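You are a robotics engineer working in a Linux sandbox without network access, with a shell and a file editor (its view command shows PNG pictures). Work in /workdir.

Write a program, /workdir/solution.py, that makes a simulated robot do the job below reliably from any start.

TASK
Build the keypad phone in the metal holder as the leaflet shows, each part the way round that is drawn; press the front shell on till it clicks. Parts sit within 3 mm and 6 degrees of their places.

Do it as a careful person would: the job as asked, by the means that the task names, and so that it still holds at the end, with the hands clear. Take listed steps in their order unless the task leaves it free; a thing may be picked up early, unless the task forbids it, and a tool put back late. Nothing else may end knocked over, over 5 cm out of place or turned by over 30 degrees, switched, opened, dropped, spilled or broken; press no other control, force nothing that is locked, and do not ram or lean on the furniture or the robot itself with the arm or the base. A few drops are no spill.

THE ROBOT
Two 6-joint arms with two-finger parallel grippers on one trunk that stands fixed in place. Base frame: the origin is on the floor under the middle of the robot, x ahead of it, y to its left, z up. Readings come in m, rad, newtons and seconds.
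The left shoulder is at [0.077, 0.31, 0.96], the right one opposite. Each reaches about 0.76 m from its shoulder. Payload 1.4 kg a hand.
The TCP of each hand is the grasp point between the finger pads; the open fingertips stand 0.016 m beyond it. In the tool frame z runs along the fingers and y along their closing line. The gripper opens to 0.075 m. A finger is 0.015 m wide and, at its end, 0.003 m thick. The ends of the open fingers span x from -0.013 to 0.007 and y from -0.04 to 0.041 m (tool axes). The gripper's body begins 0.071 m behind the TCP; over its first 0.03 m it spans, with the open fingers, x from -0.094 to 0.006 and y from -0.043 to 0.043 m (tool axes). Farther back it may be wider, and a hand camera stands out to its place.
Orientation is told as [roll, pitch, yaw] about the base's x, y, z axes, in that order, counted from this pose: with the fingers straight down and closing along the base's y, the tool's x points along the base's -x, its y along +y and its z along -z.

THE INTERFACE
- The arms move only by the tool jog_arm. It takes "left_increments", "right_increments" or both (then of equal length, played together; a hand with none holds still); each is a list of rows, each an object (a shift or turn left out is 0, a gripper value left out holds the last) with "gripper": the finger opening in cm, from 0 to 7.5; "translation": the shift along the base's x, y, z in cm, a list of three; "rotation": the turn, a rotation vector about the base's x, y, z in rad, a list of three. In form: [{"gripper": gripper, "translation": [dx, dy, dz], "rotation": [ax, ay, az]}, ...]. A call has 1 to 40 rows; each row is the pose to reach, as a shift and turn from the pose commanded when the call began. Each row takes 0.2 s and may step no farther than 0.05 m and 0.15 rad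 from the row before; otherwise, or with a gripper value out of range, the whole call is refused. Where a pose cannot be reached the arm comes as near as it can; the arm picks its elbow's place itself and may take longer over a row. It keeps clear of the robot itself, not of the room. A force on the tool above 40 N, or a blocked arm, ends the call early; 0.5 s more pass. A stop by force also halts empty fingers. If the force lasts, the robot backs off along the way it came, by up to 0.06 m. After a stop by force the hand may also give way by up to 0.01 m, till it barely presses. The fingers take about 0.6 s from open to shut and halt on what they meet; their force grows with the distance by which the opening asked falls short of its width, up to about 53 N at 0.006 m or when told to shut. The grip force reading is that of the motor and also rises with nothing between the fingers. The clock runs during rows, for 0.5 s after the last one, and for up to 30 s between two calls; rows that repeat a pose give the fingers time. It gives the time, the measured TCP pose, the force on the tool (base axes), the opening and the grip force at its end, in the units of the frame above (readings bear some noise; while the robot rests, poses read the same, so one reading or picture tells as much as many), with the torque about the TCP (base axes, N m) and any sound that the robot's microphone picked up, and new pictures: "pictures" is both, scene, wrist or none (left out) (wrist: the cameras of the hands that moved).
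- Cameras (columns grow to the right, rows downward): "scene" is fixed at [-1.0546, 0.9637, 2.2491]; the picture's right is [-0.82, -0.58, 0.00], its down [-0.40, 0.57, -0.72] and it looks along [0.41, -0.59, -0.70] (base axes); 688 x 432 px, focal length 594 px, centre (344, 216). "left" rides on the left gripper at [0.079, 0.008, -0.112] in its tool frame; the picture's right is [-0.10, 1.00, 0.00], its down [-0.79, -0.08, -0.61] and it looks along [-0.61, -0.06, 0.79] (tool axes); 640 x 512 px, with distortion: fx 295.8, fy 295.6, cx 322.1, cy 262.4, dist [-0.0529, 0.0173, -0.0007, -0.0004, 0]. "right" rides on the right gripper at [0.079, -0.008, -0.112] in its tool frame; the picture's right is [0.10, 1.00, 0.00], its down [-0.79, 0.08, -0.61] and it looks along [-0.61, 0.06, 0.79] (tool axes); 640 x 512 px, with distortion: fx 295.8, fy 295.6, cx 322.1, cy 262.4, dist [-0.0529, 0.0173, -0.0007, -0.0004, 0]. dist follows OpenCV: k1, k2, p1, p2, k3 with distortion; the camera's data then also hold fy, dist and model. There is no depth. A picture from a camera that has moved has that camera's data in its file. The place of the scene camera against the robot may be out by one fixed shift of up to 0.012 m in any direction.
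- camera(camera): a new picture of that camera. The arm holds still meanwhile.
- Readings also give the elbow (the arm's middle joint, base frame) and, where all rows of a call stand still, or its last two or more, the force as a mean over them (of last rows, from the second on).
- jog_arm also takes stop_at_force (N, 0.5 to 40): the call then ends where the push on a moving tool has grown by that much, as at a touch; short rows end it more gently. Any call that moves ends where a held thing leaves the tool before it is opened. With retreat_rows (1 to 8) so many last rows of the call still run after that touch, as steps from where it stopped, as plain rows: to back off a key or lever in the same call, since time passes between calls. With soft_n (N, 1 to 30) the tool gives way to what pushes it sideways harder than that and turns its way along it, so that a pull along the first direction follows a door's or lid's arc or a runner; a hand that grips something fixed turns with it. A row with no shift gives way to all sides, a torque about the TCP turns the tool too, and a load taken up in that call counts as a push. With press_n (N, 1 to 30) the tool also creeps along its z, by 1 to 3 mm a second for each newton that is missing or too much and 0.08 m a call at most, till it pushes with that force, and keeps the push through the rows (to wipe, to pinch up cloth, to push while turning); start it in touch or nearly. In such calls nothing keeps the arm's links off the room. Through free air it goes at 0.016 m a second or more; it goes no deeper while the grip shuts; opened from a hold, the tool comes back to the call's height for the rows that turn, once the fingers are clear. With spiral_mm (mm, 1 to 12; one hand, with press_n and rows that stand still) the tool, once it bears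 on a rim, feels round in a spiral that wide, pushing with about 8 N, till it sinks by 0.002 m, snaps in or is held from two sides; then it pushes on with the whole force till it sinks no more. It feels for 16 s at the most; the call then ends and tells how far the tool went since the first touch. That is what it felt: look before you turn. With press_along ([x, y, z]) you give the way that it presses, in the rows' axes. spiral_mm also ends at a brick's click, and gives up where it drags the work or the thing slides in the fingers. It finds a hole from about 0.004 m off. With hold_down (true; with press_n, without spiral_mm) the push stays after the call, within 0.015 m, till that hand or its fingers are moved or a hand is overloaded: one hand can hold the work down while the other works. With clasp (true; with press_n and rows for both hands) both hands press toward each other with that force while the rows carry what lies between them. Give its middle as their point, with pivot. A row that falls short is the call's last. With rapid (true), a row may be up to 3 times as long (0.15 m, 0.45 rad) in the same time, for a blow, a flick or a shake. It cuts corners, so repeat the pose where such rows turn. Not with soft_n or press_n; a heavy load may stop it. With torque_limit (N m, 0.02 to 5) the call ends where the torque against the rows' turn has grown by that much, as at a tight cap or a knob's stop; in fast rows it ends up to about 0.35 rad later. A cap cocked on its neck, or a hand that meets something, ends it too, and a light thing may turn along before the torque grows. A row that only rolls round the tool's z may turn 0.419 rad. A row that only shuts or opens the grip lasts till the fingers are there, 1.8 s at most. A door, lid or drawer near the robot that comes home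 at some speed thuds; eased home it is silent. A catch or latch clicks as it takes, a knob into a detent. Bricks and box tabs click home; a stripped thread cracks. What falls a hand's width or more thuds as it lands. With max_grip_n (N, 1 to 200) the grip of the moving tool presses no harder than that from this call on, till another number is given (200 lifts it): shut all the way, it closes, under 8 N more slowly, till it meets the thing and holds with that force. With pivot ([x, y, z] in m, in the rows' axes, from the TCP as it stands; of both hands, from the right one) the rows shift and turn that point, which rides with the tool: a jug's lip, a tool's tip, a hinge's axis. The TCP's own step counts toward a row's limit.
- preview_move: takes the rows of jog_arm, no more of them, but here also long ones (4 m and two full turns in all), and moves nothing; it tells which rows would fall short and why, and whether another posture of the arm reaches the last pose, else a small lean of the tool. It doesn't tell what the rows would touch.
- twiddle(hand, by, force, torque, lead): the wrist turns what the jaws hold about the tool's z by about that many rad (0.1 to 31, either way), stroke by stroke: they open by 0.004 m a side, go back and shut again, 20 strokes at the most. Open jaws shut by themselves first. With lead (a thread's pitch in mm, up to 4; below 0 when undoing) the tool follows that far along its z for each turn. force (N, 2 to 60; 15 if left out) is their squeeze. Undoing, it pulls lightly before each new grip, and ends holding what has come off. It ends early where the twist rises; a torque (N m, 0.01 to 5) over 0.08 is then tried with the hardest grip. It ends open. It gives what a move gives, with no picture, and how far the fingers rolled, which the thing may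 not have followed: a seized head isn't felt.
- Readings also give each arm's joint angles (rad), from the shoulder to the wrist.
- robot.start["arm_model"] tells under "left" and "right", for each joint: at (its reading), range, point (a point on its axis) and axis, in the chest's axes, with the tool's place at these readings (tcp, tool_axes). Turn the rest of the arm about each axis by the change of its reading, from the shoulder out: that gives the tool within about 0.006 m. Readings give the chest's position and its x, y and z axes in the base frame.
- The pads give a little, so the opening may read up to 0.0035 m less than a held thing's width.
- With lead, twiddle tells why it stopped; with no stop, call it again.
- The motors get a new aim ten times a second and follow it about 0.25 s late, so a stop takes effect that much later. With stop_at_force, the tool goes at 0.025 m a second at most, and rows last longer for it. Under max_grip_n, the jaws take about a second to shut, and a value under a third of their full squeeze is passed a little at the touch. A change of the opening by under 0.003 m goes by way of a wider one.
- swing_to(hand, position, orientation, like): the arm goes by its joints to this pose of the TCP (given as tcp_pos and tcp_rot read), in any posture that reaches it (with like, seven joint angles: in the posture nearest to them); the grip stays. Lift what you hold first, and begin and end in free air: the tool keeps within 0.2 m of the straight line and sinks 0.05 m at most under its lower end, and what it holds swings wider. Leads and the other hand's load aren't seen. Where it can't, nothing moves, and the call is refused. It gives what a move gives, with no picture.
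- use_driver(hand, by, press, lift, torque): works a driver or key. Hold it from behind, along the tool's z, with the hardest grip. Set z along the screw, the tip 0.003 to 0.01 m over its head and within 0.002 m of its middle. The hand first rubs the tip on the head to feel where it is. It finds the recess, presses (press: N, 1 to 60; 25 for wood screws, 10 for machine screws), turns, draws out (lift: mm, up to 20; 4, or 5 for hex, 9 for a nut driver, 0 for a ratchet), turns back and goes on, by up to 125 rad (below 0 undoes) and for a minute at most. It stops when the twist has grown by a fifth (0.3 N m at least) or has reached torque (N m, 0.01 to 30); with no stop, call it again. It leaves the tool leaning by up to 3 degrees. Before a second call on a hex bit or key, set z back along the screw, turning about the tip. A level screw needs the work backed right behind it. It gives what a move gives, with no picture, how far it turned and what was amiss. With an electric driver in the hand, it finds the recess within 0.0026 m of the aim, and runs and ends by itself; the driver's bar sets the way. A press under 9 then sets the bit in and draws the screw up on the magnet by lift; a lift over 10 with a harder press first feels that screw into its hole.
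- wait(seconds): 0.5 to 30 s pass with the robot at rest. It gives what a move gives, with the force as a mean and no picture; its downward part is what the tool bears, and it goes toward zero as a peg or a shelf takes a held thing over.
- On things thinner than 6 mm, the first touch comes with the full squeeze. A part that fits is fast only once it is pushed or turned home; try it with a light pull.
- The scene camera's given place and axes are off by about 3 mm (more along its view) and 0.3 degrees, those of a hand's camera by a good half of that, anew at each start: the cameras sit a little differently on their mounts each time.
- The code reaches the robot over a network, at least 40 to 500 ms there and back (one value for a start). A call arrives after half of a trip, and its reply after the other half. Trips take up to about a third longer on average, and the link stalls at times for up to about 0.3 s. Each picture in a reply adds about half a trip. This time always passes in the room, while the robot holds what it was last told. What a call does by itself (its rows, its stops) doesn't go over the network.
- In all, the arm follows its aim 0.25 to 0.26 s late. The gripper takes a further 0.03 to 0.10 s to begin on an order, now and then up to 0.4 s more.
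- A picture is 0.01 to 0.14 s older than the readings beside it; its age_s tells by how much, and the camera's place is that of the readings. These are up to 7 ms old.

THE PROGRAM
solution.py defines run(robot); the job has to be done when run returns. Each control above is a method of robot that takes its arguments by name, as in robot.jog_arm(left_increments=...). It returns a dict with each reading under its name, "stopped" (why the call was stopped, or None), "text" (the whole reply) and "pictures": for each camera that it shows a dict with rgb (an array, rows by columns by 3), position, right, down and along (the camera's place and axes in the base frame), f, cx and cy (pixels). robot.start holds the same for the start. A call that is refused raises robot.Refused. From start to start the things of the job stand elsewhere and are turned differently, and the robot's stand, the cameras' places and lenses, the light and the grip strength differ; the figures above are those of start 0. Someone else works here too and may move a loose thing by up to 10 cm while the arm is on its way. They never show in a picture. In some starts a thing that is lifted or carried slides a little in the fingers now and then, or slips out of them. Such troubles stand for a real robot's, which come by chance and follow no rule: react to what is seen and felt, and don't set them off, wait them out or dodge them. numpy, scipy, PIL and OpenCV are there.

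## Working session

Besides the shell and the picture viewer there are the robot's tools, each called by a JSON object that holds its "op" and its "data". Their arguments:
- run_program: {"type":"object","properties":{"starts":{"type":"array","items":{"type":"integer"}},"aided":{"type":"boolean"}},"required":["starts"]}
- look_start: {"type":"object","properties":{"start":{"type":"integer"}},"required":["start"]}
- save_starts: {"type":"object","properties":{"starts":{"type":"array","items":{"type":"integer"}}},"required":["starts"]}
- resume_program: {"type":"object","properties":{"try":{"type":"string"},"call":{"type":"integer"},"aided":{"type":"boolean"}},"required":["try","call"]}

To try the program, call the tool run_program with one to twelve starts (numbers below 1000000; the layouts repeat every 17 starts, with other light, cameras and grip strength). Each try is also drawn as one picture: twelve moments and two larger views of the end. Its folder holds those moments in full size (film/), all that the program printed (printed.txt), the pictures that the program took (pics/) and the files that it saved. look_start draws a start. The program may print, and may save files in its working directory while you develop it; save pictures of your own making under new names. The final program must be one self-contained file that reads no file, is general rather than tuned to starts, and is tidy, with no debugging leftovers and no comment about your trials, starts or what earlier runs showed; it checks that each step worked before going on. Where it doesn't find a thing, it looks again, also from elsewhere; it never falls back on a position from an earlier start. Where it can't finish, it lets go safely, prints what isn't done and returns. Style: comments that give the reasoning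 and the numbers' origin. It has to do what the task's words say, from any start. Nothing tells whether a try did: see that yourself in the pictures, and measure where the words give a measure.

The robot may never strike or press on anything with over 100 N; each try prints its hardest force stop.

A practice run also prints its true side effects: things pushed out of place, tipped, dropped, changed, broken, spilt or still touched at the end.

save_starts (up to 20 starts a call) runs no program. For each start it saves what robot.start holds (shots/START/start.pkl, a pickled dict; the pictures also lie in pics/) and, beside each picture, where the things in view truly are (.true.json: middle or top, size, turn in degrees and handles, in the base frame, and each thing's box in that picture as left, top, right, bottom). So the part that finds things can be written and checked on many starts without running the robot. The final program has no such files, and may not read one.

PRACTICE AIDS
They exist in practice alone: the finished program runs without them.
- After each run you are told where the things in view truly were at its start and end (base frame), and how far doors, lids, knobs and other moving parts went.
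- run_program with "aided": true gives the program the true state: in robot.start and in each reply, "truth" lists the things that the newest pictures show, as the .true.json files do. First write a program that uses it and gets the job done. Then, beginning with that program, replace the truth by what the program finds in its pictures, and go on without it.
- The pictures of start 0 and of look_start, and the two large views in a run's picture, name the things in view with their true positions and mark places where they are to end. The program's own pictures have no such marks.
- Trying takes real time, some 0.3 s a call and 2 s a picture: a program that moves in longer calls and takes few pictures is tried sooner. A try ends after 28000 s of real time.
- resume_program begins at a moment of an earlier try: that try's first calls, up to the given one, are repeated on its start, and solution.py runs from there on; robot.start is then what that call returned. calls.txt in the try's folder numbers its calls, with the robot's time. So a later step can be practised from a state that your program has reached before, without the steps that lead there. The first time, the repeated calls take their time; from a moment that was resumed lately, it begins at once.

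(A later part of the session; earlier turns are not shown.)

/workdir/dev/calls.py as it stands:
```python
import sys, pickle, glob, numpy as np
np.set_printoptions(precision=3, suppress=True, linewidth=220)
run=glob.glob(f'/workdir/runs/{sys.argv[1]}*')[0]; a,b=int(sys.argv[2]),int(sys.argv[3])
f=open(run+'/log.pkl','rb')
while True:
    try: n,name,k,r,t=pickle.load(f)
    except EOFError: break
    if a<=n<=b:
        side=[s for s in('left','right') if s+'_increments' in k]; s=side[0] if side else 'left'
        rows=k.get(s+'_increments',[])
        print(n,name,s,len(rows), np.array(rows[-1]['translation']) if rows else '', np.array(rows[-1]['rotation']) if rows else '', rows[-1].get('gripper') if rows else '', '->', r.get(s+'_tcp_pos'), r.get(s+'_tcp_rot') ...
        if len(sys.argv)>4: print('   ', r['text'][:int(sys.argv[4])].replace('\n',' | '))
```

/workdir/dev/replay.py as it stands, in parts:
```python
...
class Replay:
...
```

```bash
cd /workdir/runs && for r in 021_start16 021_start20 022_start20 030_start20 031_start20 032_start20 033_start20 034_start20 035_start20 036_start20 042_start37 043_start37 044_start37 047_start33 048_start33; do echo "=== $r"; grep -v "^\[" $r/printed.txt | cut -c1-230 | head -24; done
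```

```text
=== 021_start16
Trying again: the fingers do not get down around the rear shell.
Trying again: the main board has come up with the rear shell.
Trying again: the rear shell is not where it was.
Trying again: stopped in row 10 (right hand): the held thing left the tool; the commanded pose is now the measured one.
Trying again: the rear shell is not where it was.
Trying again: stopped in row 10 (right hand): the held thing left the tool; the commanded pose is now the measured one.
Trying again: the rear shell is not where it was.
Giving up: too many setbacks. Not done: fitting the rear shell, fitting the battery, fitting the torch, fitting the loudspeaker, fitting the motor, fitting the rear camera, fitting the main board, fitting the earpiece, fitting the
real seconds 336
=== 021_start20
Trying again: the main board has come up with the rear shell.
Trying again: the main board has come up with the rear shell.
Trying again: the main board has come up with the rear shell.
Trying again: the main board has come up with the rear shell.
Trying again: the main board has come up with the rear shell.
Trying again: the main board has come up with the rear shell.
Trying again: the main board has come up with the rear shell.
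Giving up: too many setbacks. Not done: fitting the rear shell, fitting the battery, fitting the torch, fitting the loudspeaker, fitting the motor, fitting the rear camera, fitting the main board, fitting the earpiece, fitting the
real seconds 498
=== 022_start20
resumed 75.0 75.0 under at 35 (0, -10) 36 (5, -15) 37 (10, -18) 38 (15, -18) 39 (20, -18) 40 (20, 0) 41 (20, 16) 42 (0, 28) Giving up: stop. Not done: fitting the rear shell, fitting the battery, fitting the torch, fitting the lou
real seconds 93
=== 030_start20
resumed 75.0 75.0 [-0.1 -0.1 -0.2]
True True
shell in board [-39.08  15.33   0.58] yaw 88.6 normal [-1.   -0.03] fits [None, None]
clear False
~~~~~~^^^^^^^^^^^^^^^^^^^^^^^^^^^^
  File "solution.py", line 1977, in settle
    for h in heights: job.go(arm, raised(w.pose(thing) @ local, h), opening)
                      ~~~~~~^^^^^^^^^^^^^^^^^^^^^^^^^^^^^^^^^^^^^^^^^^^^^^^^
  File "solution.py", line 1433, in go
    arm.go(goal, opening)
    ~~~~~~^^^^^^^^^^^^^^^
  File "solution.py", line 888, in go
    self.follow(path + self.line(path[-1], glide[0]) + glide, opening, look, wobble=1)
    ~~~~~~~~~~~^^^^^^^^^^^^^^^^^^^^^^^^^^^^^^^^^^^^^^^^^^^^^^^^^^^^^^^^^^^^^^^^^^^^^^^
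  File "solution.py", line 839, in follow
    raise Stopped(self.reply['stopped'] or f'the {self.side} arm fell short')
<run_path>.Stopped: the right arm fell short

real seconds 6
=== 031_start20
resumed 75.0 75.0 [-0.1 -0.1 -0.2]
True True
shell in board [-39.08  15.33   0.58] yaw 88.6 normal [-1.   -0.03] fits [None, None]
clear True
settled right 2 [0.19 0.51 0.39]
shell in board [-38.74  15.15   0.79] yaw 88.8 normal [-1.03  0.2 ] fits [0.74, 0.82]
31 15 105.9 r F [0.1, 0.0, -0.4] T [0.0, -0.02, 0.01] w 66.7 g 14.6 shell in board [-38.6   15.26   1.32] yaw 88.7 normal [-1.25 -1.27] fits [0.74, 0.99]
32 15 111.9 r F [0.8, -0.1, -0.3] T [0.02, 0.01, 0.03] w 66.7 g 14.8 shell in board [-38.35  15.35   1.54] yaw 88.6 normal [-1.3  -1.31] fits [0.73, 0.97]
33 15 117.8 r F [-0.3, 0.3, -0.4] T [-0.03, 0.01, 0.03] w 66.7 g 14.7 shell in board [-38.23  15.41   1.67] yaw 88.6 normal [-1.27 -1.31] fits [0.73, 0.99]
36 30 121.0 r F [-0.4, -0.7, -0.2] T [0.0, 0.01, 0.01] w 66.7 g 26.9 shell in board [-38.2   15.47   1.72] yaw 88.6 normal [-1.31 -1.44] fits [0.73, 0.97]
37 30 126.9 r F [1.0, -0.1, 0.2] T [0.0, -0.05, -0.01] w 66.7 g 27.0 shell in board [-38.23  15.52   1.67] yaw 88.5 normal [-1.23 -1.4 ] fits [0.73, 0.96]
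38 30 132.8 r F [0.3, 0.4, -0.2] T [-0.02, 0.0, -0.01] w 66.7 g 27.4 shell in board [-38.3   15.5    1.64] yaw 88.5 normal [-1.25 -1.32] fits [0.75, 0.95]
41 200 136.0 r F [1.3, 0.1, -0.3] T [-0.03, -0.01, 0.01] w 66.4 g 57.0 shell in board [-38.12  15.71   1.66] yaw 88.3 normal [-1.28 -1.28] fits [0.75, 0.98]
42 200 141.9 r F [0.5, 0.0, 0.0] T [-0.01, 0.03, 0.01] w 66.2 g 57.6 shell in board [-37.98  15.84   1.74] yaw 88.2 normal [-1.35 -1.5 ] fits [0.74, 0.98]
43 200 147.8 r F [-0.9, -1.0, -0.1] T [0.0, -0.01, 0.01] w 66.2 g 56.7 shell in board [-37.94  15.94   1.84] yaw 88.1 normal [-1.25 -1.42] fits [0.74, 0.99]
real seconds 135
=== 032_start20
resumed 75.0 75.0 [-0.1 -0.1 -0.2]
shell in board [-39.08  15.33   0.58] yaw 88.6 normal [-1.   -0.03] fits [None, None]
settled right 0 [ 0.57 -0.98  0.32]
shell in board [-38.9   15.05   0.57] yaw 88.7 normal [-0.76  0.33] fits [0.68, 0.86]
gripped r F [1.4, 1.3, 1.3] T [-0.06, 0.14, 0.02] w 46.7 g 57.0 shell in board [-39.84  14.54  -2.51] yaw 88.8 normal [-5.28 -0.15] fits [0.8, 0.85]
32 (0, 0, 18) r F [1.6, 1.9, -1.4] T [0.0, -0.04, -0.01] w 46.7 g 57.1 edge [-1.4 -2.  11.4] [-0.2  0.3 -0.1] shell in board [-39.27  14.03  -2.25] yaw 88.8 normal [-5.66 -0.2 ] fits [0.82, None]
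33 (22, 22, 24) r F [1.5, 0.7, 0.0] T [0.0, 0.08, 0.04] w 46.7 g 57.3 edge [20.1 -0.5 17.9] [  0.1 -21.2   0.3] shell in board [-38.14  13.19  -1.61] yaw 88.8 normal [-5.84 -0.07] fits [0.85, None]
34 (22, 22, 10) r F [-1.3, -0.8, 7.8] T [-0.01, 0.58, 0.11] w 46.7 g 56.6 edge [19.9  1.7 16. ] [  0.5 -21.5   0.3] shell in board [-38.3   14.72  -0.59] yaw 88.9 normal [-6.88 -0.63] fits [0.87, 0.9]
35 (24, 22, 0) r F [-2.4, -1.4, 15.0] T [-0.05, 1.1, 0.1] w 46.7 g 57.0 edge [21.6  1.9 13.6] [  0.3 -23.7   0.5] shell in board [-37.97  14.83  -0.68] yaw 88.7 normal [-7.24 -1.13] fits [0.8, 0.94]
36 (26, 22, -10) r F [-6.4, -3.1, 26.7] T [-0.12, 1.93, 0.17] w 46.7 g 56.8 edge [22.5  1.6 13.1] [ -0.2 -26.    0.6] shell in board [-37.77  14.79  -0.82] yaw 88.7 normal [-7.64 -0.52] fits [0.81, 0.94]
37 (28, 22, -20) r F [-5.9, -2.9, 23.9] T [-0.2, 1.44, 0.12] w 46.7 g 57.1 edge [55.1 12.  21.4] [  0.9 -36.3  -0.8] shell in board [-37.61  14.75  -0.44] yaw 88.9 normal [-7.83 -0.28] fits [0.83, 0.91]
38 (30, 22, -28) r F [-4.1, -4.0, 24.7] T [-0.12, 1.33, 0.15] w 46.7 g 57.8 edge [72.2 27.1 28. ] [  4.3 -41.8  -2.1] shell in board [-36.37  15.26  -0.41] yaw 88.3 normal [-8.04  0.47] fits [0.74, 0.88]
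39 (32, 22, -34) r F [-5.3, -3.7, 26.5] T [-0.14, 1.38, 0.17] w 46.7 g 56.9 edge [75.  31.6 31.2] [  5.3 -45.5  -2.9] shell in board [-36.19  15.23  -0.25] yaw 88.3 normal [-7.8   0.61] fits [0.72, 0.93]
40 (22, 22, 25) r F [-2.8, -2.4, -1.0] T [0.01, -0.08, -0.06] w 46.7 g 56.8 edge [16.9  0.6 16.4] [ -0.5 -21.3   0.8] shell in board [-37.11  14.75  -0.36] yaw 88.7 normal [-7.81 -0.21] fits [0.75, 0.87]
real seconds 71
=== 033_start20
resumed 75.0 75.0 [-0.1 -0.1 -0.2]
shell in board [-39.08  15.33   0.58] yaw 88.6 normal [-1.   -0.03] fits [None, None]
A clear True
settled right 1 [-1.14 -0.57 -0.53]
gripped r F [-1.6, -3.1, 4.3] T [0.31, -0.17, 0.0] w 39.7 g 56.6 shell in board [-38.03  20.39   1.12] yaw 91.0 normal [-4.69  0.9 ] fits [0.62, 0.43]
B clear 10 False
B clear 20 False
B clear 30 True
pressed l F [-1.6, 3.8, 9.0] T [0.05, 0.1, -0.02] w 0.0 g 43.6
r F [-1.0, -2.2, 2.8] T [0.37, -0.02, -0.05] w 39.7 g 57.2 shell in board [-37.78  19.27   4.22] yaw 88.4 normal [-4.95 -1.1 ] fits [0.6, 0.47]
39 (0, 12) r F [1.5, 0.5, -4.3] T [-0.13, 0.12, 0.01] w 39.7 g 56.0 B [-1.4, 2.5, 7.0] edge [ 1.8 -0.9  1.8] [-0.2 -0.3 -0.4] shell in board [-37.87  20.11   2.17] yaw 88.5 normal [-5.5  -0.32] fits [0.64, 0.55]
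40 (2, 20) r F [0.7, 1.7, -5.3] T [-0.31, 0.09, -0.12] w 39.7 g 56.7 B [-1.9, 1.4, 6.0] edge [ 8.8 -2.2  4.7] [-0.5 -0.6 -0.9] shell in board [-41.51  21.31   0.82] yaw 89.3 normal [-4.81 -0.57] fits [0.6, 0.68]
41 (5, 26) r F [2.8, 3.0, -6.5] T [-0.44, 0.15, -0.09] w 39.7 g 56.8 B [-1.8, 0.8, 7.0] edge [14.2 -4.9  7.4] [-0.8  0.9 -1.2] shell in board [-41.38  27.45  -4.45] yaw 88.6 normal [-5.66 -2.65] fits [0.65, 0.75]
42 (8, 32) r F [4.5, 4.4, -8.4] T [-0.6, 0.22, -0.26] w 39.7 g 56.8 B [-2.9, 1.4, 7.1] edge [14.8 -3.8 14.3] [-0.4  3.6 -1.4] shell in board [-41.46  26.69 -12.25] yaw 88.8 normal [-8.24 -2.3 ] fits [None, None]
43 (12, 38) r F [3.0, 2.2, -5.7] T [-0.55, 0.05, -0.09] w 39.7 g 56.2 B [-1.6, 1.1, 6.7] edge [16.2 -2.7 18.1] [-0.3  7.  -1.4] shell in board [-41.76  25.69 -18.44] yaw 88.9 normal [-11.63  -2.12] fits [None, None]
44 (16, 42) r F [3.9, 2.7, -7.7] T [-0.7, 0.07, -0.07] w 39.7 g 56.4 B [-2.1, 1.6, 6.7] edge [19.9 -1.5 20.8] [ 0.1  9.9 -1. ] shell in board [-43.82  24.29 -23.01] yaw 88.4 normal [-14.43  -1.75] fits [None, None]
45 (0, 12) r F [-2.2, -5.2, 3.6] T [0.34, -0.2, 0.03] w 39.7 g 56.4 B [-1.4, -0.6, 4.4] edge [12.  -4.4 12.2] [-0.6 -1.9 -0. ] shell in board [-39.89  26.32  -8.8 ] yaw 87.5 normal [-3.04 -2.45] fits [None, None]
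46 (0, 0) r F [-1.6, -5.9, 8.5] T [0.6, -0.14, -0.04] w 39.7 g 56.3 B [-1.3, -0.8, 4.4] edge [12.3 -5.1  6.8] [-0.8 -2.  -0. ] shell in board [-40.53  27.88  -0.78] yaw 87.2 normal [-0.22 -4.86] fits [None, 0.66]
real seconds 89
=== 034_start20
resumed 75.0 75.0 [-0.1 -0.1 -0.2]
shell in board [-39.08  15.33   0.58] yaw 88.6 normal [-1.   -0.03] fits [None, None]
settled right 4 [-0.81 -0.59  0.2 ]
gripped r F [0.7, -0.2, 2.6] T [-0.03, 0.16, 0.03] w 46.7 g 57.2 shell in board [-39.57  14.67  -1.78] yaw 88.7 normal [-5.58 -0.52] fits [0.8, 0.94]
B left 45 -45 261 76
Traceback (most recent call last):
  File "solution.py", line 1955, in run
    try: _run(rec)
         ~~~~^^^^^
  File "solution.py", line 2025, in _run
    if not found and B.chain.slack(B.chain.inverse(goal)) > 0.1 and B.chain.slack(B.chain.inverse(raised(goal, 55))) > 0.1 and B.is_clear(goal):
           ^^^^^
ValueError: The truth value of an array with more than one element is ambiguous. Use a.any() or a.all()

real seconds 57
=== 035_start20
resumed 75.0 75.0 [-0.1 -0.1 -0.2]
shell in board [-39.08  15.33   0.58] yaw 88.6 normal [-1.   -0.03] fits [None, None]
settled right 4 [ 0.21 -0.28 -0.1 ]
gripped r F [0.6, 0.0, 2.2] T [0.01, 0.12, 0.05] w 46.7 g 57.1 shell in board [-38.98  14.95  -2.17] yaw 88.5 normal [-6.05 -0.11] fits [0.81, 0.85]
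B left 45 -45 259 44
pressed l F [-1.0, 0.7, 6.7] T [0.06, -0.01, -0.01] w 0.0 g 44.2
49 (0, 12) r F [0.4, -0.5, -5.6] T [0.03, -0.24, 0.04] w 46.7 g 57.1 B [-0.6, 0.6, 8.3] edge [ 4.  -0.4  1.2] [-0.2 -0.6  0.2]
50 (2, 20) r F [1.7, -0.4, -9.1] T [0.02, -0.42, 0.08] w 46.7 g 57.0 B [-0.8, 1.3, 7.5] edge [ 5.3 -3.3  4.6] [-1.2  0.5  1.1]
51 (4, 28) r F [-3.8, -2.8, -9.3] T [-0.03, -0.61, 0.09] w 46.7 g 56.8 B [-0.1, 2.2, 7.8] edge [ 8.7 -7.7  9. ] [-2.1  2.1  1. ]
52 (6, 36) r F [-2.6, -4.2, -11.3] T [0.01, -0.61, 0.1] w 46.7 g 57.2 B [-1.7, 2.1, 8.4] edge [11.  -8.7 13.9] [-2.3  3.2  1.3]
53 (8, 44) r F [4.4, -0.6, -13.4] T [-0.13, -0.73, 0.1] w 46.7 g 56.4 B [-1.4, 2.9, 10.3] edge [ 13.8 -11.1  19.8] [-2.6  4.8  1.1]
54 (10, 50) r F [-1.3, -4.0, -12.4] T [-0.06, -0.78, 0.16] w 46.7 g 56.6 B [-1.6, 2.5, 9.6] edge [ 16.2 -12.8  23.9] [-3.1  6.5  1.7]
55 (0, 20) r F [4.5, 2.2, -6.5] T [-0.03, -0.27, 0.03] w 46.7 g 57.5 B [-0.4, -0.1, 7.0] edge [ 6.8 -0.1  9.7] [-0.1 -0.9  0.3]
real seconds 111
=== 036_start20
resumed 75.0 75.0 [-0.1 -0.1 -0.2]
shell in board [-39.08  15.33   0.58] yaw 88.6 normal [-1.   -0.03] fits [None, None]
A clear True
settled right 0 [ 1.09  0.26 -0.2 ]
gripped r F [0.1, -0.5, 0.9] T [0.16, -0.08, 0.03] w 39.7 g 56.5 shell in board [-33.67  17.27  -0.79] yaw 88.0 normal [-2.88  0.54] fits [None, 0.46]
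point on board [-82.41   2.34   1.02]
B clear 25 False
B clear 30 False
B clear 35 True
pressed l F [-7.2, 19.1, 25.4] T [0.03, -0.02, -0.1] w 0.0 g 39.6
r F [0.5, -4.0, 3.8] T [0.98, -0.18, -0.07] w 39.7 g 56.6 shell in board [-41.93  20.78   2.98] yaw 88.2 normal [-5.41 -2.53] fits [0.59, 0.54]
38 (0, 12) r F [3.0, -1.9, -2.3] T [0.41, 0.02, -0.03] w 39.7 g 56.8 B [-5.4, 12.9, 19.8] edge [5.6 0.3 2.6] [ 0.3 -1.2 -0.2] shell in board [-38.13  22.22  -0.01] yaw 89.1 normal [-5.38 -1.05] fits [0.69, 0.72]
39 (4, 22) r F [3.3, 0.8, -9.1] T [-0.53, 0.19, -0.16] w 39.7 g 56.6 B [-3.5, 3.8, 13.1] edge [18.3 -3.7  2.2] [-0.1 -1.  -1.3] shell in board [-38.49  21.62   0.19] yaw 89.6 normal [-4.64 -0.28] fits [0.67, 0.76]
40 (8, 30) r F [3.6, 1.8, -7.6] T [-0.65, 0.09, -0.17] w 39.7 g 56.8 B [-4.0, 3.2, 11.4] edge [22.1 -5.5  7.1] [-0.4  1.6 -1.2] shell in board [-38.42  17.68  -5.25] yaw 88.8 normal [-7.81  8.63] fits [0.59, None]
stopped in row 5 (right hand): the held thing left the tool; the commanded pose is now the measured one
real seconds 85
=== 042_start37
resumed 85.7 85.7 [-0.2 -0.2  0. ]
shell in board [-38.87  15.41   0.23] yaw 88.6 normal [-1.1   0.11] fits [None, None]
A clear True
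settled right 0 [-0.11 -0.01  0.41]
gripped r F [-2.1, -2.3, 4.2] T [0.35, -0.13, 0.01] w 39.8 g 56.9 shell in board [-34.8   15.72  -0.88] yaw 88.6 normal [-2.35  0.24] fits [None, 0.41]
B clear 25 False -93
B clear 30 False -93
B clear 35 False -93
B clear 40 False -93
real seconds 25
=== 043_start37
resumed 85.7 85.7 [-0.2 -0.2  0. ]
shell in board [-38.87  15.41   0.23] yaw 88.6 normal [-1.1   0.11] fits [None, None]
A clear True
settled right 1 [-0.71  0.61  0.1 ]
gripped r F [1.5, 0.3, 1.0] T [0.15, -0.03, 0.0] w 39.8 g 57.2 shell in board [-38.15  18.94   0.48] yaw 90.9 normal [-3.23 -1.26] fits [0.61, None]
B clear 30 False -91
B clear 35 False -91
B clear 40 False -91
real seconds 28
=== 044_start37
resumed 85.7 85.7 [-0.2 -0.2  0. ]
shell in board [-38.87  15.41   0.23] yaw 88.6 normal [-1.1   0.11] fits [None, None]
A clear True
settled right 0 [0.34 0.02 0.28]
gripped r F [-1.6, -1.1, 1.5] T [0.06, 0.01, 0.01] w 39.5 g 56.9 shell in board [-38.68  18.     1.56] yaw 89.4 normal [-4.13 -1.91] fits [0.65, None]
B clear 42 True -92
settled left 0 [-0.31  0.95 -0.28]
B l F [-0.8, 0.5, -0.4] T [-0.09, 0.02, -0.01] w 46.7 g 57.3 n 38
39 (0, 20, 20) r F [-1.5, 0.0, -1.8] T [0.11, -0.27, 0.04] w 39.5 g 57.3 edge [-0.4 -1.1 15.4] [-0.3 -0.1  0.1] 
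     l F [0.2, -0.5, -1.5] T [-0.09, 0.16, 0.01] w 46.7 g 56.8 [-0.9  0.2 15.8]
40 (8, 26, 20) r F [4.5, 4.8, -5.1] T [-0.5, 0.28, -0.02] w 39.5 g 57.1 edge [ 7.9 -3.1 14.2] [-0.6  5.2 -0.8] 
     l F [0.4, -2.2, 1.0] T [0.15, -0.06, 0.07] w 46.7 g 57.2 [-1.4 -7.5 20.9]
41 (16, 32, 18) r F [0.2, 3.1, -5.3] T [-0.79, -0.01, -0.11] w 39.5 g 56.5 edge [15.8 -5.  13.3] [-0.7 10.7 -1.3] 
     l F [0.1, -2.9, 2.8] T [0.21, 0.24, 0.06] w 46.7 g 57.0 [ -1.9 -15.8  26.4]
42 (24, 36, 16) r F [1.4, 4.0, -6.5] T [-1.0, -0.09, -0.06] w 39.5 g 57.8 edge [19.2 -6.  12.3] [-0.6 17.1 -1.3] 
     l F [-1.7, -2.2, 4.3] T [0.22, 0.46, 0.08] w 46.7 g 57.3 [ -2.5 -21.9  32.4]
43 (32, 40, 14) r F [2.7, -3.8, -0.8] T [0.17, 0.04, 0.05] w 3.5 g 56.3 edge [16.4 -4.6 23.6] [-1.2 27.5 -1.7] 
     l F [-0.5, 2.8, 0.5] T [-0.4, 0.03, -0.25] w 46.7 g 56.7 [-2.7  2.4 11.9]
44 (40, 44, 12) r F [0.7, -3.6, 0.2] T [-0.05, 0.03, -0.03] w 2.2 g 57.4 edge [15.7 -3.4 25.3] [-0.7 35.1 -1.9] 
     l F [0.1, 3.4, 1.1] T [-0.3, 0.08, -0.21] w 46.7 g 57.2 [-2.1  4.4 11.2]
45 (20, 30, 20) r F [0.0, -3.8, -2.1] T [0.2, 0.05, 0.02] w 2.5 g 57.0 edge [10.5 -5.4 20.4] [-1.5 18.2 -1.1] 
     l F [0.4, 2.5, -1.6] T [-0.19, -0.07, -0.13] w 46.7 g 56.8 [-4.3  8.1 10.9]
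real seconds 93
=== 047_start33
resumed 66.3 66.3 [-0.3  0.2  0. ]
Trying again: the main board has come up with the rear shell.
Giving up: stop. Not done: fitting the battery, fitting the torch, fitting the loudspeaker, fitting the motor, fitting the rear camera, fitting the main board, fitting the earpiece, fitting the display, fitting the keypad, fitting
real seconds 133
=== 048_start33
resumed 66.3 66.3 [-0.3  0.2  0. ]
under at [31.3 19.3 -0.8] 88 tip at [-0.   -4.6   1.88]
30 (0, -10) [0.4, 0.2, 5.3] [-0.16, 0.23, 0.0] 50.7 edge [-0.4 -0.2 -0.8] [-0.1  0.1 -0.1]
31 (5, -16) [3.0, 0.1, 8.1] [-0.23, 0.76, 0.06] 50.7 edge [ 0.1 -1.9  2.7] [-0.8  4.5  0.3]
32 (10, -22) [1.4, -0.1, 15.2] [-0.37, 1.26, 0.07] 50.7 edge [ 0.7 -3.   5.5] [-1.3  9.3  1. ]
33 (14, -28) [-2.2, -1.1, 21.7] [-0.54, 1.62, 0.05] 50.7 edge [ 1.7 -4.2  7.2] [-1.3 12.8  1.5]
Trying again: stopped in row 4 (right hand): the force on the tool passed its limit at 40 N (the readings are from after the stop); the commanded pose is now the measured one.
Giving up: too many setbacks. Not done: fitting the rear shell, fitting the battery, fitting the torch, fitting the loudspeaker, fitting the motor, fitting the rear camera, fitting the main board, fitting the earpiece, fitting the
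real seconds 51
```

```bash
cd /workdir/dev && cat pics.py; rm -f /tmp/a.png; python pics.py 049_start235 19,20,25,26,27,38,46,47,66 150,60,500,360 1.5 3; python calls.py 049_start235 24 28 200; grep -h "Trying\|PLAN rear\|lifted" ../runs/037_start31/notes.txt ../runs/038_start48/notes.txt ../runs/045_start218/notes.txt ../runs/046_start218/notes.txt | cut -c1-150 | awk '/PLAN rear shell/{n=3} n>0{print; n--}'
```

```text
"""pics.py RUN n1,n2 [x0,y0,x1,y1 scale cols]"""
from replay import *
r=Replay(sys.argv[1]); ims=[]; box=list(map(int,sys.argv[3].split(','))) if len(sys.argv)>3 else [0,0,640,512]; k=float(sys.argv[4]) if len(sys.argv)>4 else 1
for n in map(int,sys.argv[2].split(',')):
    for h in('left','right','scene'):
        if (n,h) in r.files:
            im=cv2.imread(r.files[n,h])[box[1]:box[3],box[0]:box[2],::-1]; im=cv2.resize(im,None,fx=k,fy=k,interpolation=cv2.INTER_CUBIC); cv2.putText(im,str(n),(5,20),0,.7,(255,255,255),2); ims.append(im)
save('/tmp/a.png',tile(ims,int(sys.argv[5]) if len(sys.argv)>5 else 3))
24 jog_arm right 1 [ 0.112 -0.016  0.172] [ 0.001 -0.004  0.   ] None -> [0.3108, -0.1132, 0.7734] [0.047, -0.182, -0.871] [0.595, 0.419, 0.0, 2.203, 0.454, 1.747, 1.456] None
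    time: 92.5 | left_tcp_pos: [0.27, 0.4228, 0.9198] | left_tcp_rot: [-0.002, 0.101, -0.007] | left_ft_force: [-0.5, 0.0, 0.2] | left_wrist_torque: [0.02, 0.01, 0.01] | left_grip_width: 0.0751 | left_finger_force: 0
25 jog_arm right 2 [0. 0. 0.] [ 0. -0. -0.] 0.0 -> [0.3107, -0.1132, 0.7735] [0.045, -0.181, -0.869] [0.597, 0.419, 0.0, 2.201, 0.456, 1.747, 1.456] None
    time: 94.2 | left_tcp_pos: [0.27, 0.4228, 0.9197] | left_tcp_rot: [-0.002, 0.101, -0.007] | left_ft_force: [-0.4, -0.4, 0.5] | left_mean force: [-0.41, 0.0, 0.34] | left_wrist_torque: [0.01, 0.02, 0.02] | left_gr
26 jog_arm right 30 [0.  0.  2.8] [-0. -0. -0.] 0.0 -> [0.3099, -0.1139, 0.8] [0.052, -0.183, -0.869] [0.595, 0.335, 0.0, 2.183, 0.548, 1.747, 1.452] None
    time: 101.2 | left_tcp_pos: [0.27, 0.4228, 0.9197] | left_tcp_rot: [-0.002, 0.101, -0.007] | left_ft_force: [0.7, 0.1, 0.8] | left_wrist_torque: [0.02, 0.03, -0.01] | left_grip_width: 0.0751 | left_finger_force: 
27 jog_arm right 11 [-0.091 -0.047 -1.536] [ 0.027  0.049 -0.001] None -> [0.31, -0.1149, 0.7861] [0.021, -0.135, -0.867] [0.567, 0.4, 0.0, 2.164, 0.538, 1.7, 1.431] None
    time: 104.9 | left_tcp_pos: [0.27, 0.4227, 0.9196] | left_tcp_rot: [-0.002, 0.101, -0.007] | left_ft_force: [0.2, 0.3, 0.0] | left_wrist_torque: [-0.01, 0.0, 0.02] | left_grip_width: 0.0751 | left_finger_force: 0
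28 jog_arm right 11 [ 0.041  0.031 -1.198] [-0.    -0.     0.001] None -> [0.3113, -0.1149, 0.7746] [0.028, -0.138, -0.864] [0.567, 0.431, 0.0, 2.178, 0.485, 1.703, 1.426] None
    time: 108.5 | left_tcp_pos: [0.2699, 0.4227, 0.9196] | left_tcp_rot: [-0.002, 0.101, -0.007] | left_ft_force: [0.2, 0.0, 0.5] | left_wrist_torque: [0.03, 0.0, 0.01] | left_grip_width: 0.0751 | left_finger_force: 
[19 57s r] PLAN rear shell right lean 10 tip 1.4 width 52.0 gaps (2.5, 4.5) to holder 0 yaw -48 cost 2.1 | holder:0.97/5 front :0.97/2 rear s:0.87/1 m
[27 86s r] lifted 51.5 [ 0.34 -0.78  1.95 -0.04  0.05  0.01] [-0.14 -0.19  2.15  0.02 -0.04  0.01] | holder:0.99/0 front :0.61/1 rear s:0.81/10 main b
[48 145s l] lifted 51.5 [-0.04  0.03  0.48  0.    0.01 -0.  ] [-0.2   0.01 -0.04  0.   -0.   -0.  ] | left m:0.98/0 batter:0.92/1 loudsp:0.91/1 motor:
[22 83s l] PLAN rear shell right lean 10 tip 1.4 width 52.0 gaps (2.5, 4.5) to holder 0 yaw -48 cost 2.1 | loudsp:0.94/9 torch:0.91/2 rear c:0.92/1
[30 117s r] lifted 51.2 [-0.01 -0.75  2.1  -0.03  0.05  0.01] [-0.15 -0.45  2.24  0.02 -0.03  0.01] | holder:0.92/0 front :0.70/0 rear s:0.75/4 main b
[54 199s l] lifted 51.2 [ 0.49  0.04 -0.54  0.    0.01 -0.  ] [ 0.02 -0.01 -0.09  0.   -0.01 -0.  ] | batter:0.97/1 loudsp:0.97/2 motor:0.95/1 rear c:
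[18 62s r] PLAN rear shell right lean 10 tip 1.4 width 52.0 gaps (2.5, 4.5) to holder 0 yaw -48 cost 2.1 | holder:0.96/7 front :0.95/2 rear s:0.87/1 m
Trying again: stopped in row 11 (right hand): the held thing left the tool; the commanded pose is now the measured one.
[31 95s r] PLAN rear shell right lean 10 tip 0.6 width 52.0 gaps (4.5, 4.5) to holder 0 yaw -49 cost 0.5 | holder:0.92/4 front :0.93/1 right :1.00/0 d
Trying again: the rear shell is not where it was.
[35 108s r] PLAN rear shell left lean 20 tip 0.6 width 52.0 gaps (2.5, 4.5) to holder 0 yaw -43 cost 1.6 | holder:0.93/1 front :0.89/0 rear s:0.95/0 r
Trying again: the main board has come up with the rear shell.
[52 159s l] PLAN rear shell left lean 15 tip 0.6 width 52.0 gaps (4.5, 4.5) to holder 0 yaw -42 cost 0.8 | holder:0.94/15 front :0.78/1 rear s:0.77/3 
Trying again: the main board has come up with the rear shell.
[18 62s r] PLAN rear shell right lean 10 tip 1.4 width 52.0 gaps (2.5, 4.5) to holder 0 yaw -48 cost 2.1 | 
[28 102s r] lifted 50.6 [-0.83 -0.08  0.41  0.01  0.   -0.  ] [-0.22  0.14  0.32  0.    0.01  0.  ] | holder:0.97/1 front :0.65/2 rear s:0.83/1 main b
```

View /tmp/a.png

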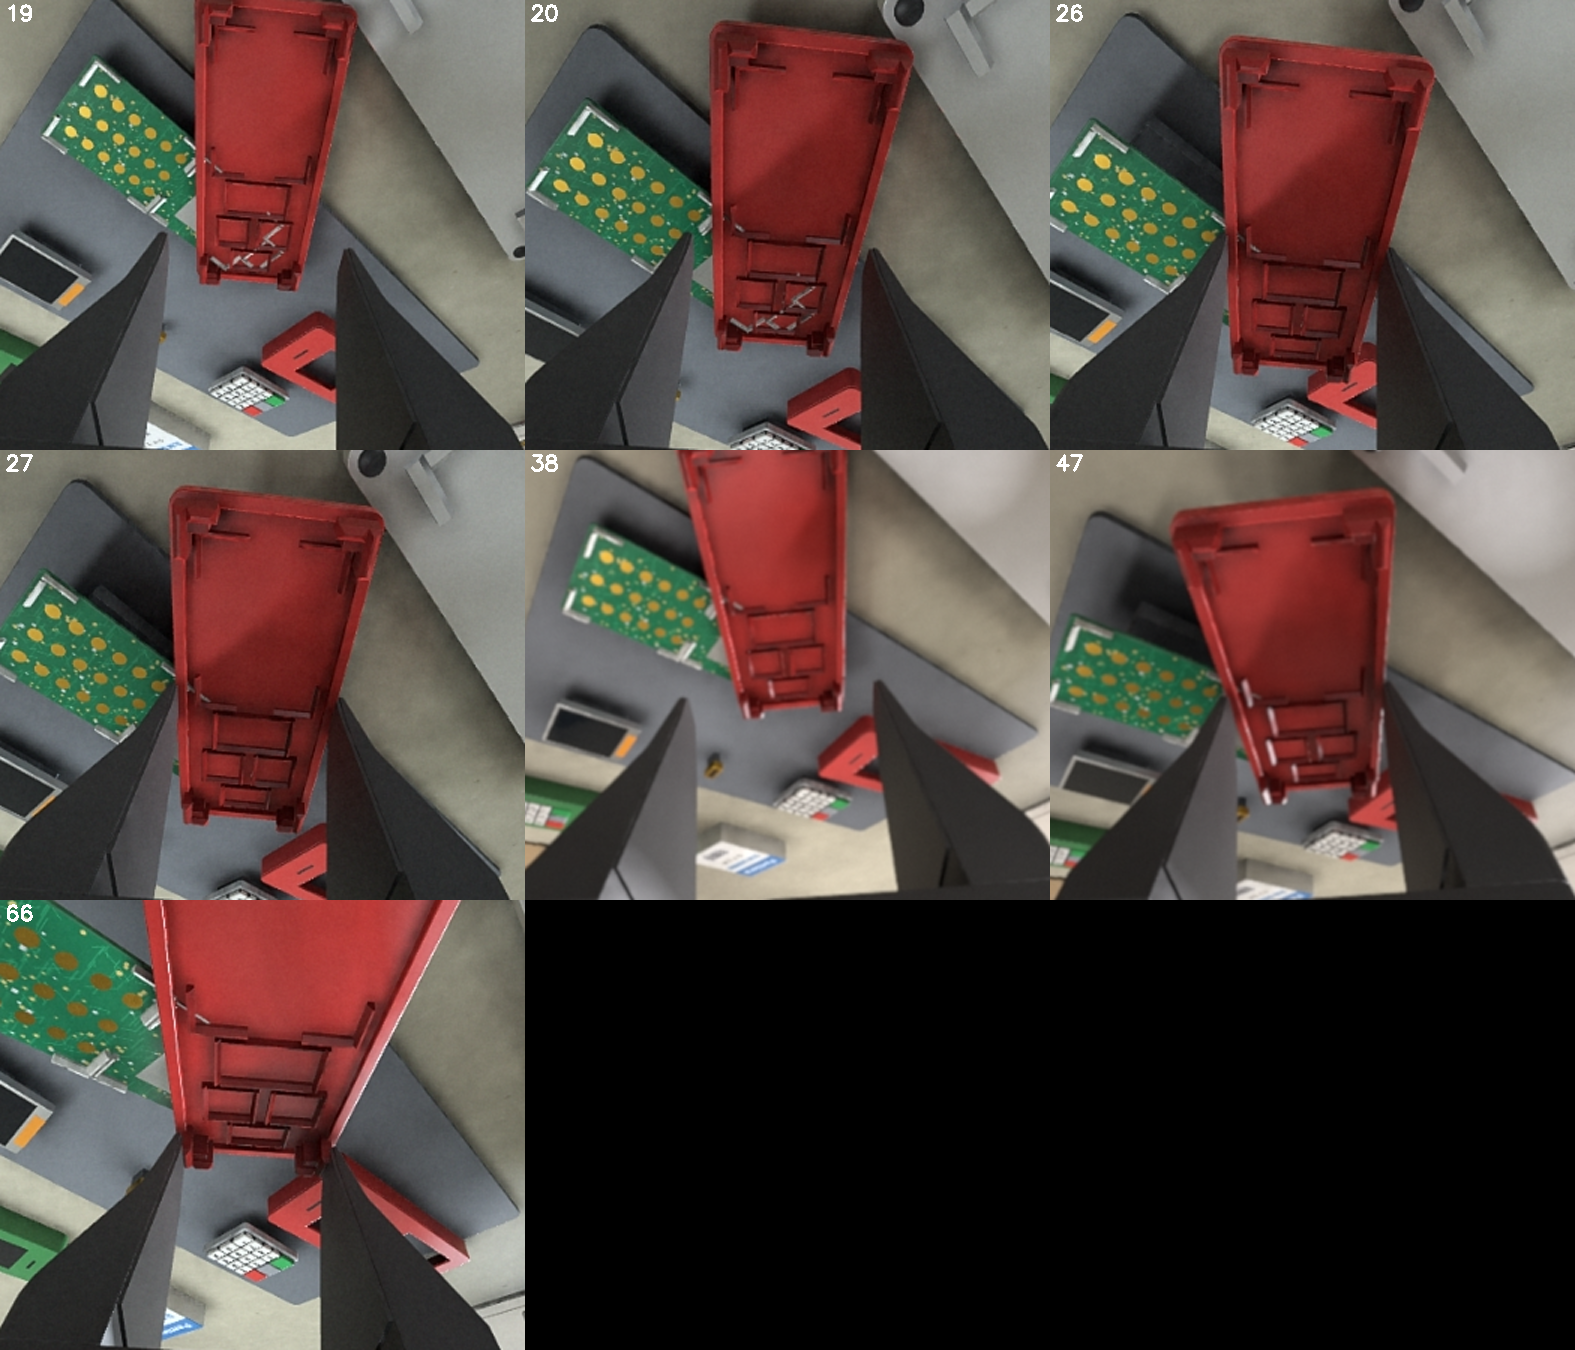

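```bash
cd /workdir/dev && cat replay.py; rm -f /tmp/a.png; python pics.py 048_start33 $(python - <<'E'
from replay import *
r=Replay('048_start33'); print(','.join(str(n) for n,h in sorted(r.files))[:60].rsplit(',',1)[0])
E
) 170,130,470,340 1.7 3; python calls.py 048_start33 0 20 0 | cut -c1-170
```

```text
import pickle, glob, json, sys, time, cv2, numpy as np
sys.path.insert(0,'/workdir/dev')
np.set_printoptions(precision=2,suppress=True,linewidth=190)
def read_log(run):
    d=glob.glob(f'/workdir/runs/{run}')[0]; L=[]
    with open(d+'/log.pkl','rb') as f:
        while True:
            try: L.append(pickle.load(f))
            except EOFError: break
    return d,L
class End(BaseException): pass
class Replay:
    class Refused(Exception): pass
    def __init__(s,run):
        s.d,s.L=read_log(run); s.n=0; s.files={}
        for h in('left','right','scene'):
            F=sorted(glob.glob(f'{s.d}/pics/*_{h}.png'),key=lambda f:int(f.split('/')[-1].split('_')[0]))
            for l,f in zip([l for l in s.L if h in l[3]['pictures']],F): s.files[l[0],h]=f
        s.at={l[0]:l for l in s.L}; s.start=s.reply(0)
    def index(s): pass
    def reply(s,n):
        k,name,kw,r,t=s.L[0] if n==0 else s.at[n]; r=dict(r)
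        r['pictures']={h:dict(p,rgb=cv2.imread(s.files[k,h])[:,:,::-1].copy()) for h,p in r['pictures'].items()}
        return r
    def __getattr__(s,name):
        if name.startswith('_'): raise AttributeError(name)
        def call(**k):
            s.n+=1
            if name=='preview_move' and s.n in s.at and s.at[s.n][1]!=name:
                s.n-=1; return {'text':'every row is in reach'}
            while name!='preview_move' and s.n in s.at and s.at[s.n][1]=='preview_move': s.n+=1
            if s.n not in s.at: raise End('log ends')
            kk=s.at[s.n][2]
            if s.at[s.n][1]!=name or set(kk)!=set(k): raise End(f'diverged at {s.n}: {set(kk)} vs {set(k)}')
            return s.reply(s.n)
        return call
NAMES={'rear shell':'rear shell','small battery':'battery','loudspeaker':'loudspeaker','rear camera':'rear camera','vibration motor':'motor','torch module':'torch','main board':'main board','display module':'display','earpiece':'earpiece','keypad':'keypad','front shell':'front shell'}
def truth(start):
    T={}
    for f in glob.glob(f'/workdir/shots/{start%17}/pics/*.true.json'):
        for t in json.load(open(f))['things']:
            if t['name'] in NAMES: T[NAMES[t['name']]]=t
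    return T
def overlay(world,scale=2,things=None):
    from dbg import mapped,inv
    pic=world.picture; im=cv2.resize(pic.rgb.astype(np.uint8),None,fx=scale,fy=scale,interpolation=cv2.INTER_CUBIC)
    cam=inv(world.arm.camera()[0])
    for t in things or world.things:
        if not t.known: continue
        pose=cam@world.pose(t); shown=world.visibility(t,pose)(pose)
        if not len(shown): continue
        for i,p in zip(shown,pic.project(mapped(pose,t.shape.points[shown]))):
            c=(255,255,0) if t.fit is None else (0,255,0) if i in t.fit.found else (255,0,255)
            u=np.round((p+.5)*scale-.5).astype(int); im[u[1],u[0]]=c
            if scale>1: im[u[1]:u[1]+2,u[0]:u[0]+2]=c
    return im
def save(f,im): cv2.imwrite(f,np.ascontiguousarray(im[:,:,::-1]))
def tile(ims,c):
    h=max(i.shape[0] for i in ims); w=max(i.shape[1] for i in ims); r=(len(ims)+c-1)//c
    M=np.zeros((h*r,w*c,3),np.uint8)
    for k,i in enumerate(ims): M[(k//c)*h:(k//c)*h+i.shape[0],(k%c)*w:(k%c)*w+i.shape[1]]=i
    return M

def collected(run):
    import os
    d=glob.glob(f'/workdir/runs/{run}')[0]
    if not os.path.exists(d+'/col.pkl'): return pickle.load(open(f'/tmp/col_{run}.pkl','rb'))
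    r=Replay(run); L=[]
    with open(d+'/col.pkl','rb') as f:
        while True:
            try: o=pickle.load(f)
            except EOFError: break
            o['file']=r.files[o['n'],o['side']]; L.append(o)
    return L
0 start left 0    -> [0.2825, 0.4361, 0.9185] [0.033, -0.016, -0.01] [-0.459, 0.106, 0.0, 1.957, 1.049, 1.593, -0.468] None
    
20 preview_move right 6 [ -7.466   4.063 -11.669] [ 0.043  0.046 -1.698] None -> None None None None
    
```

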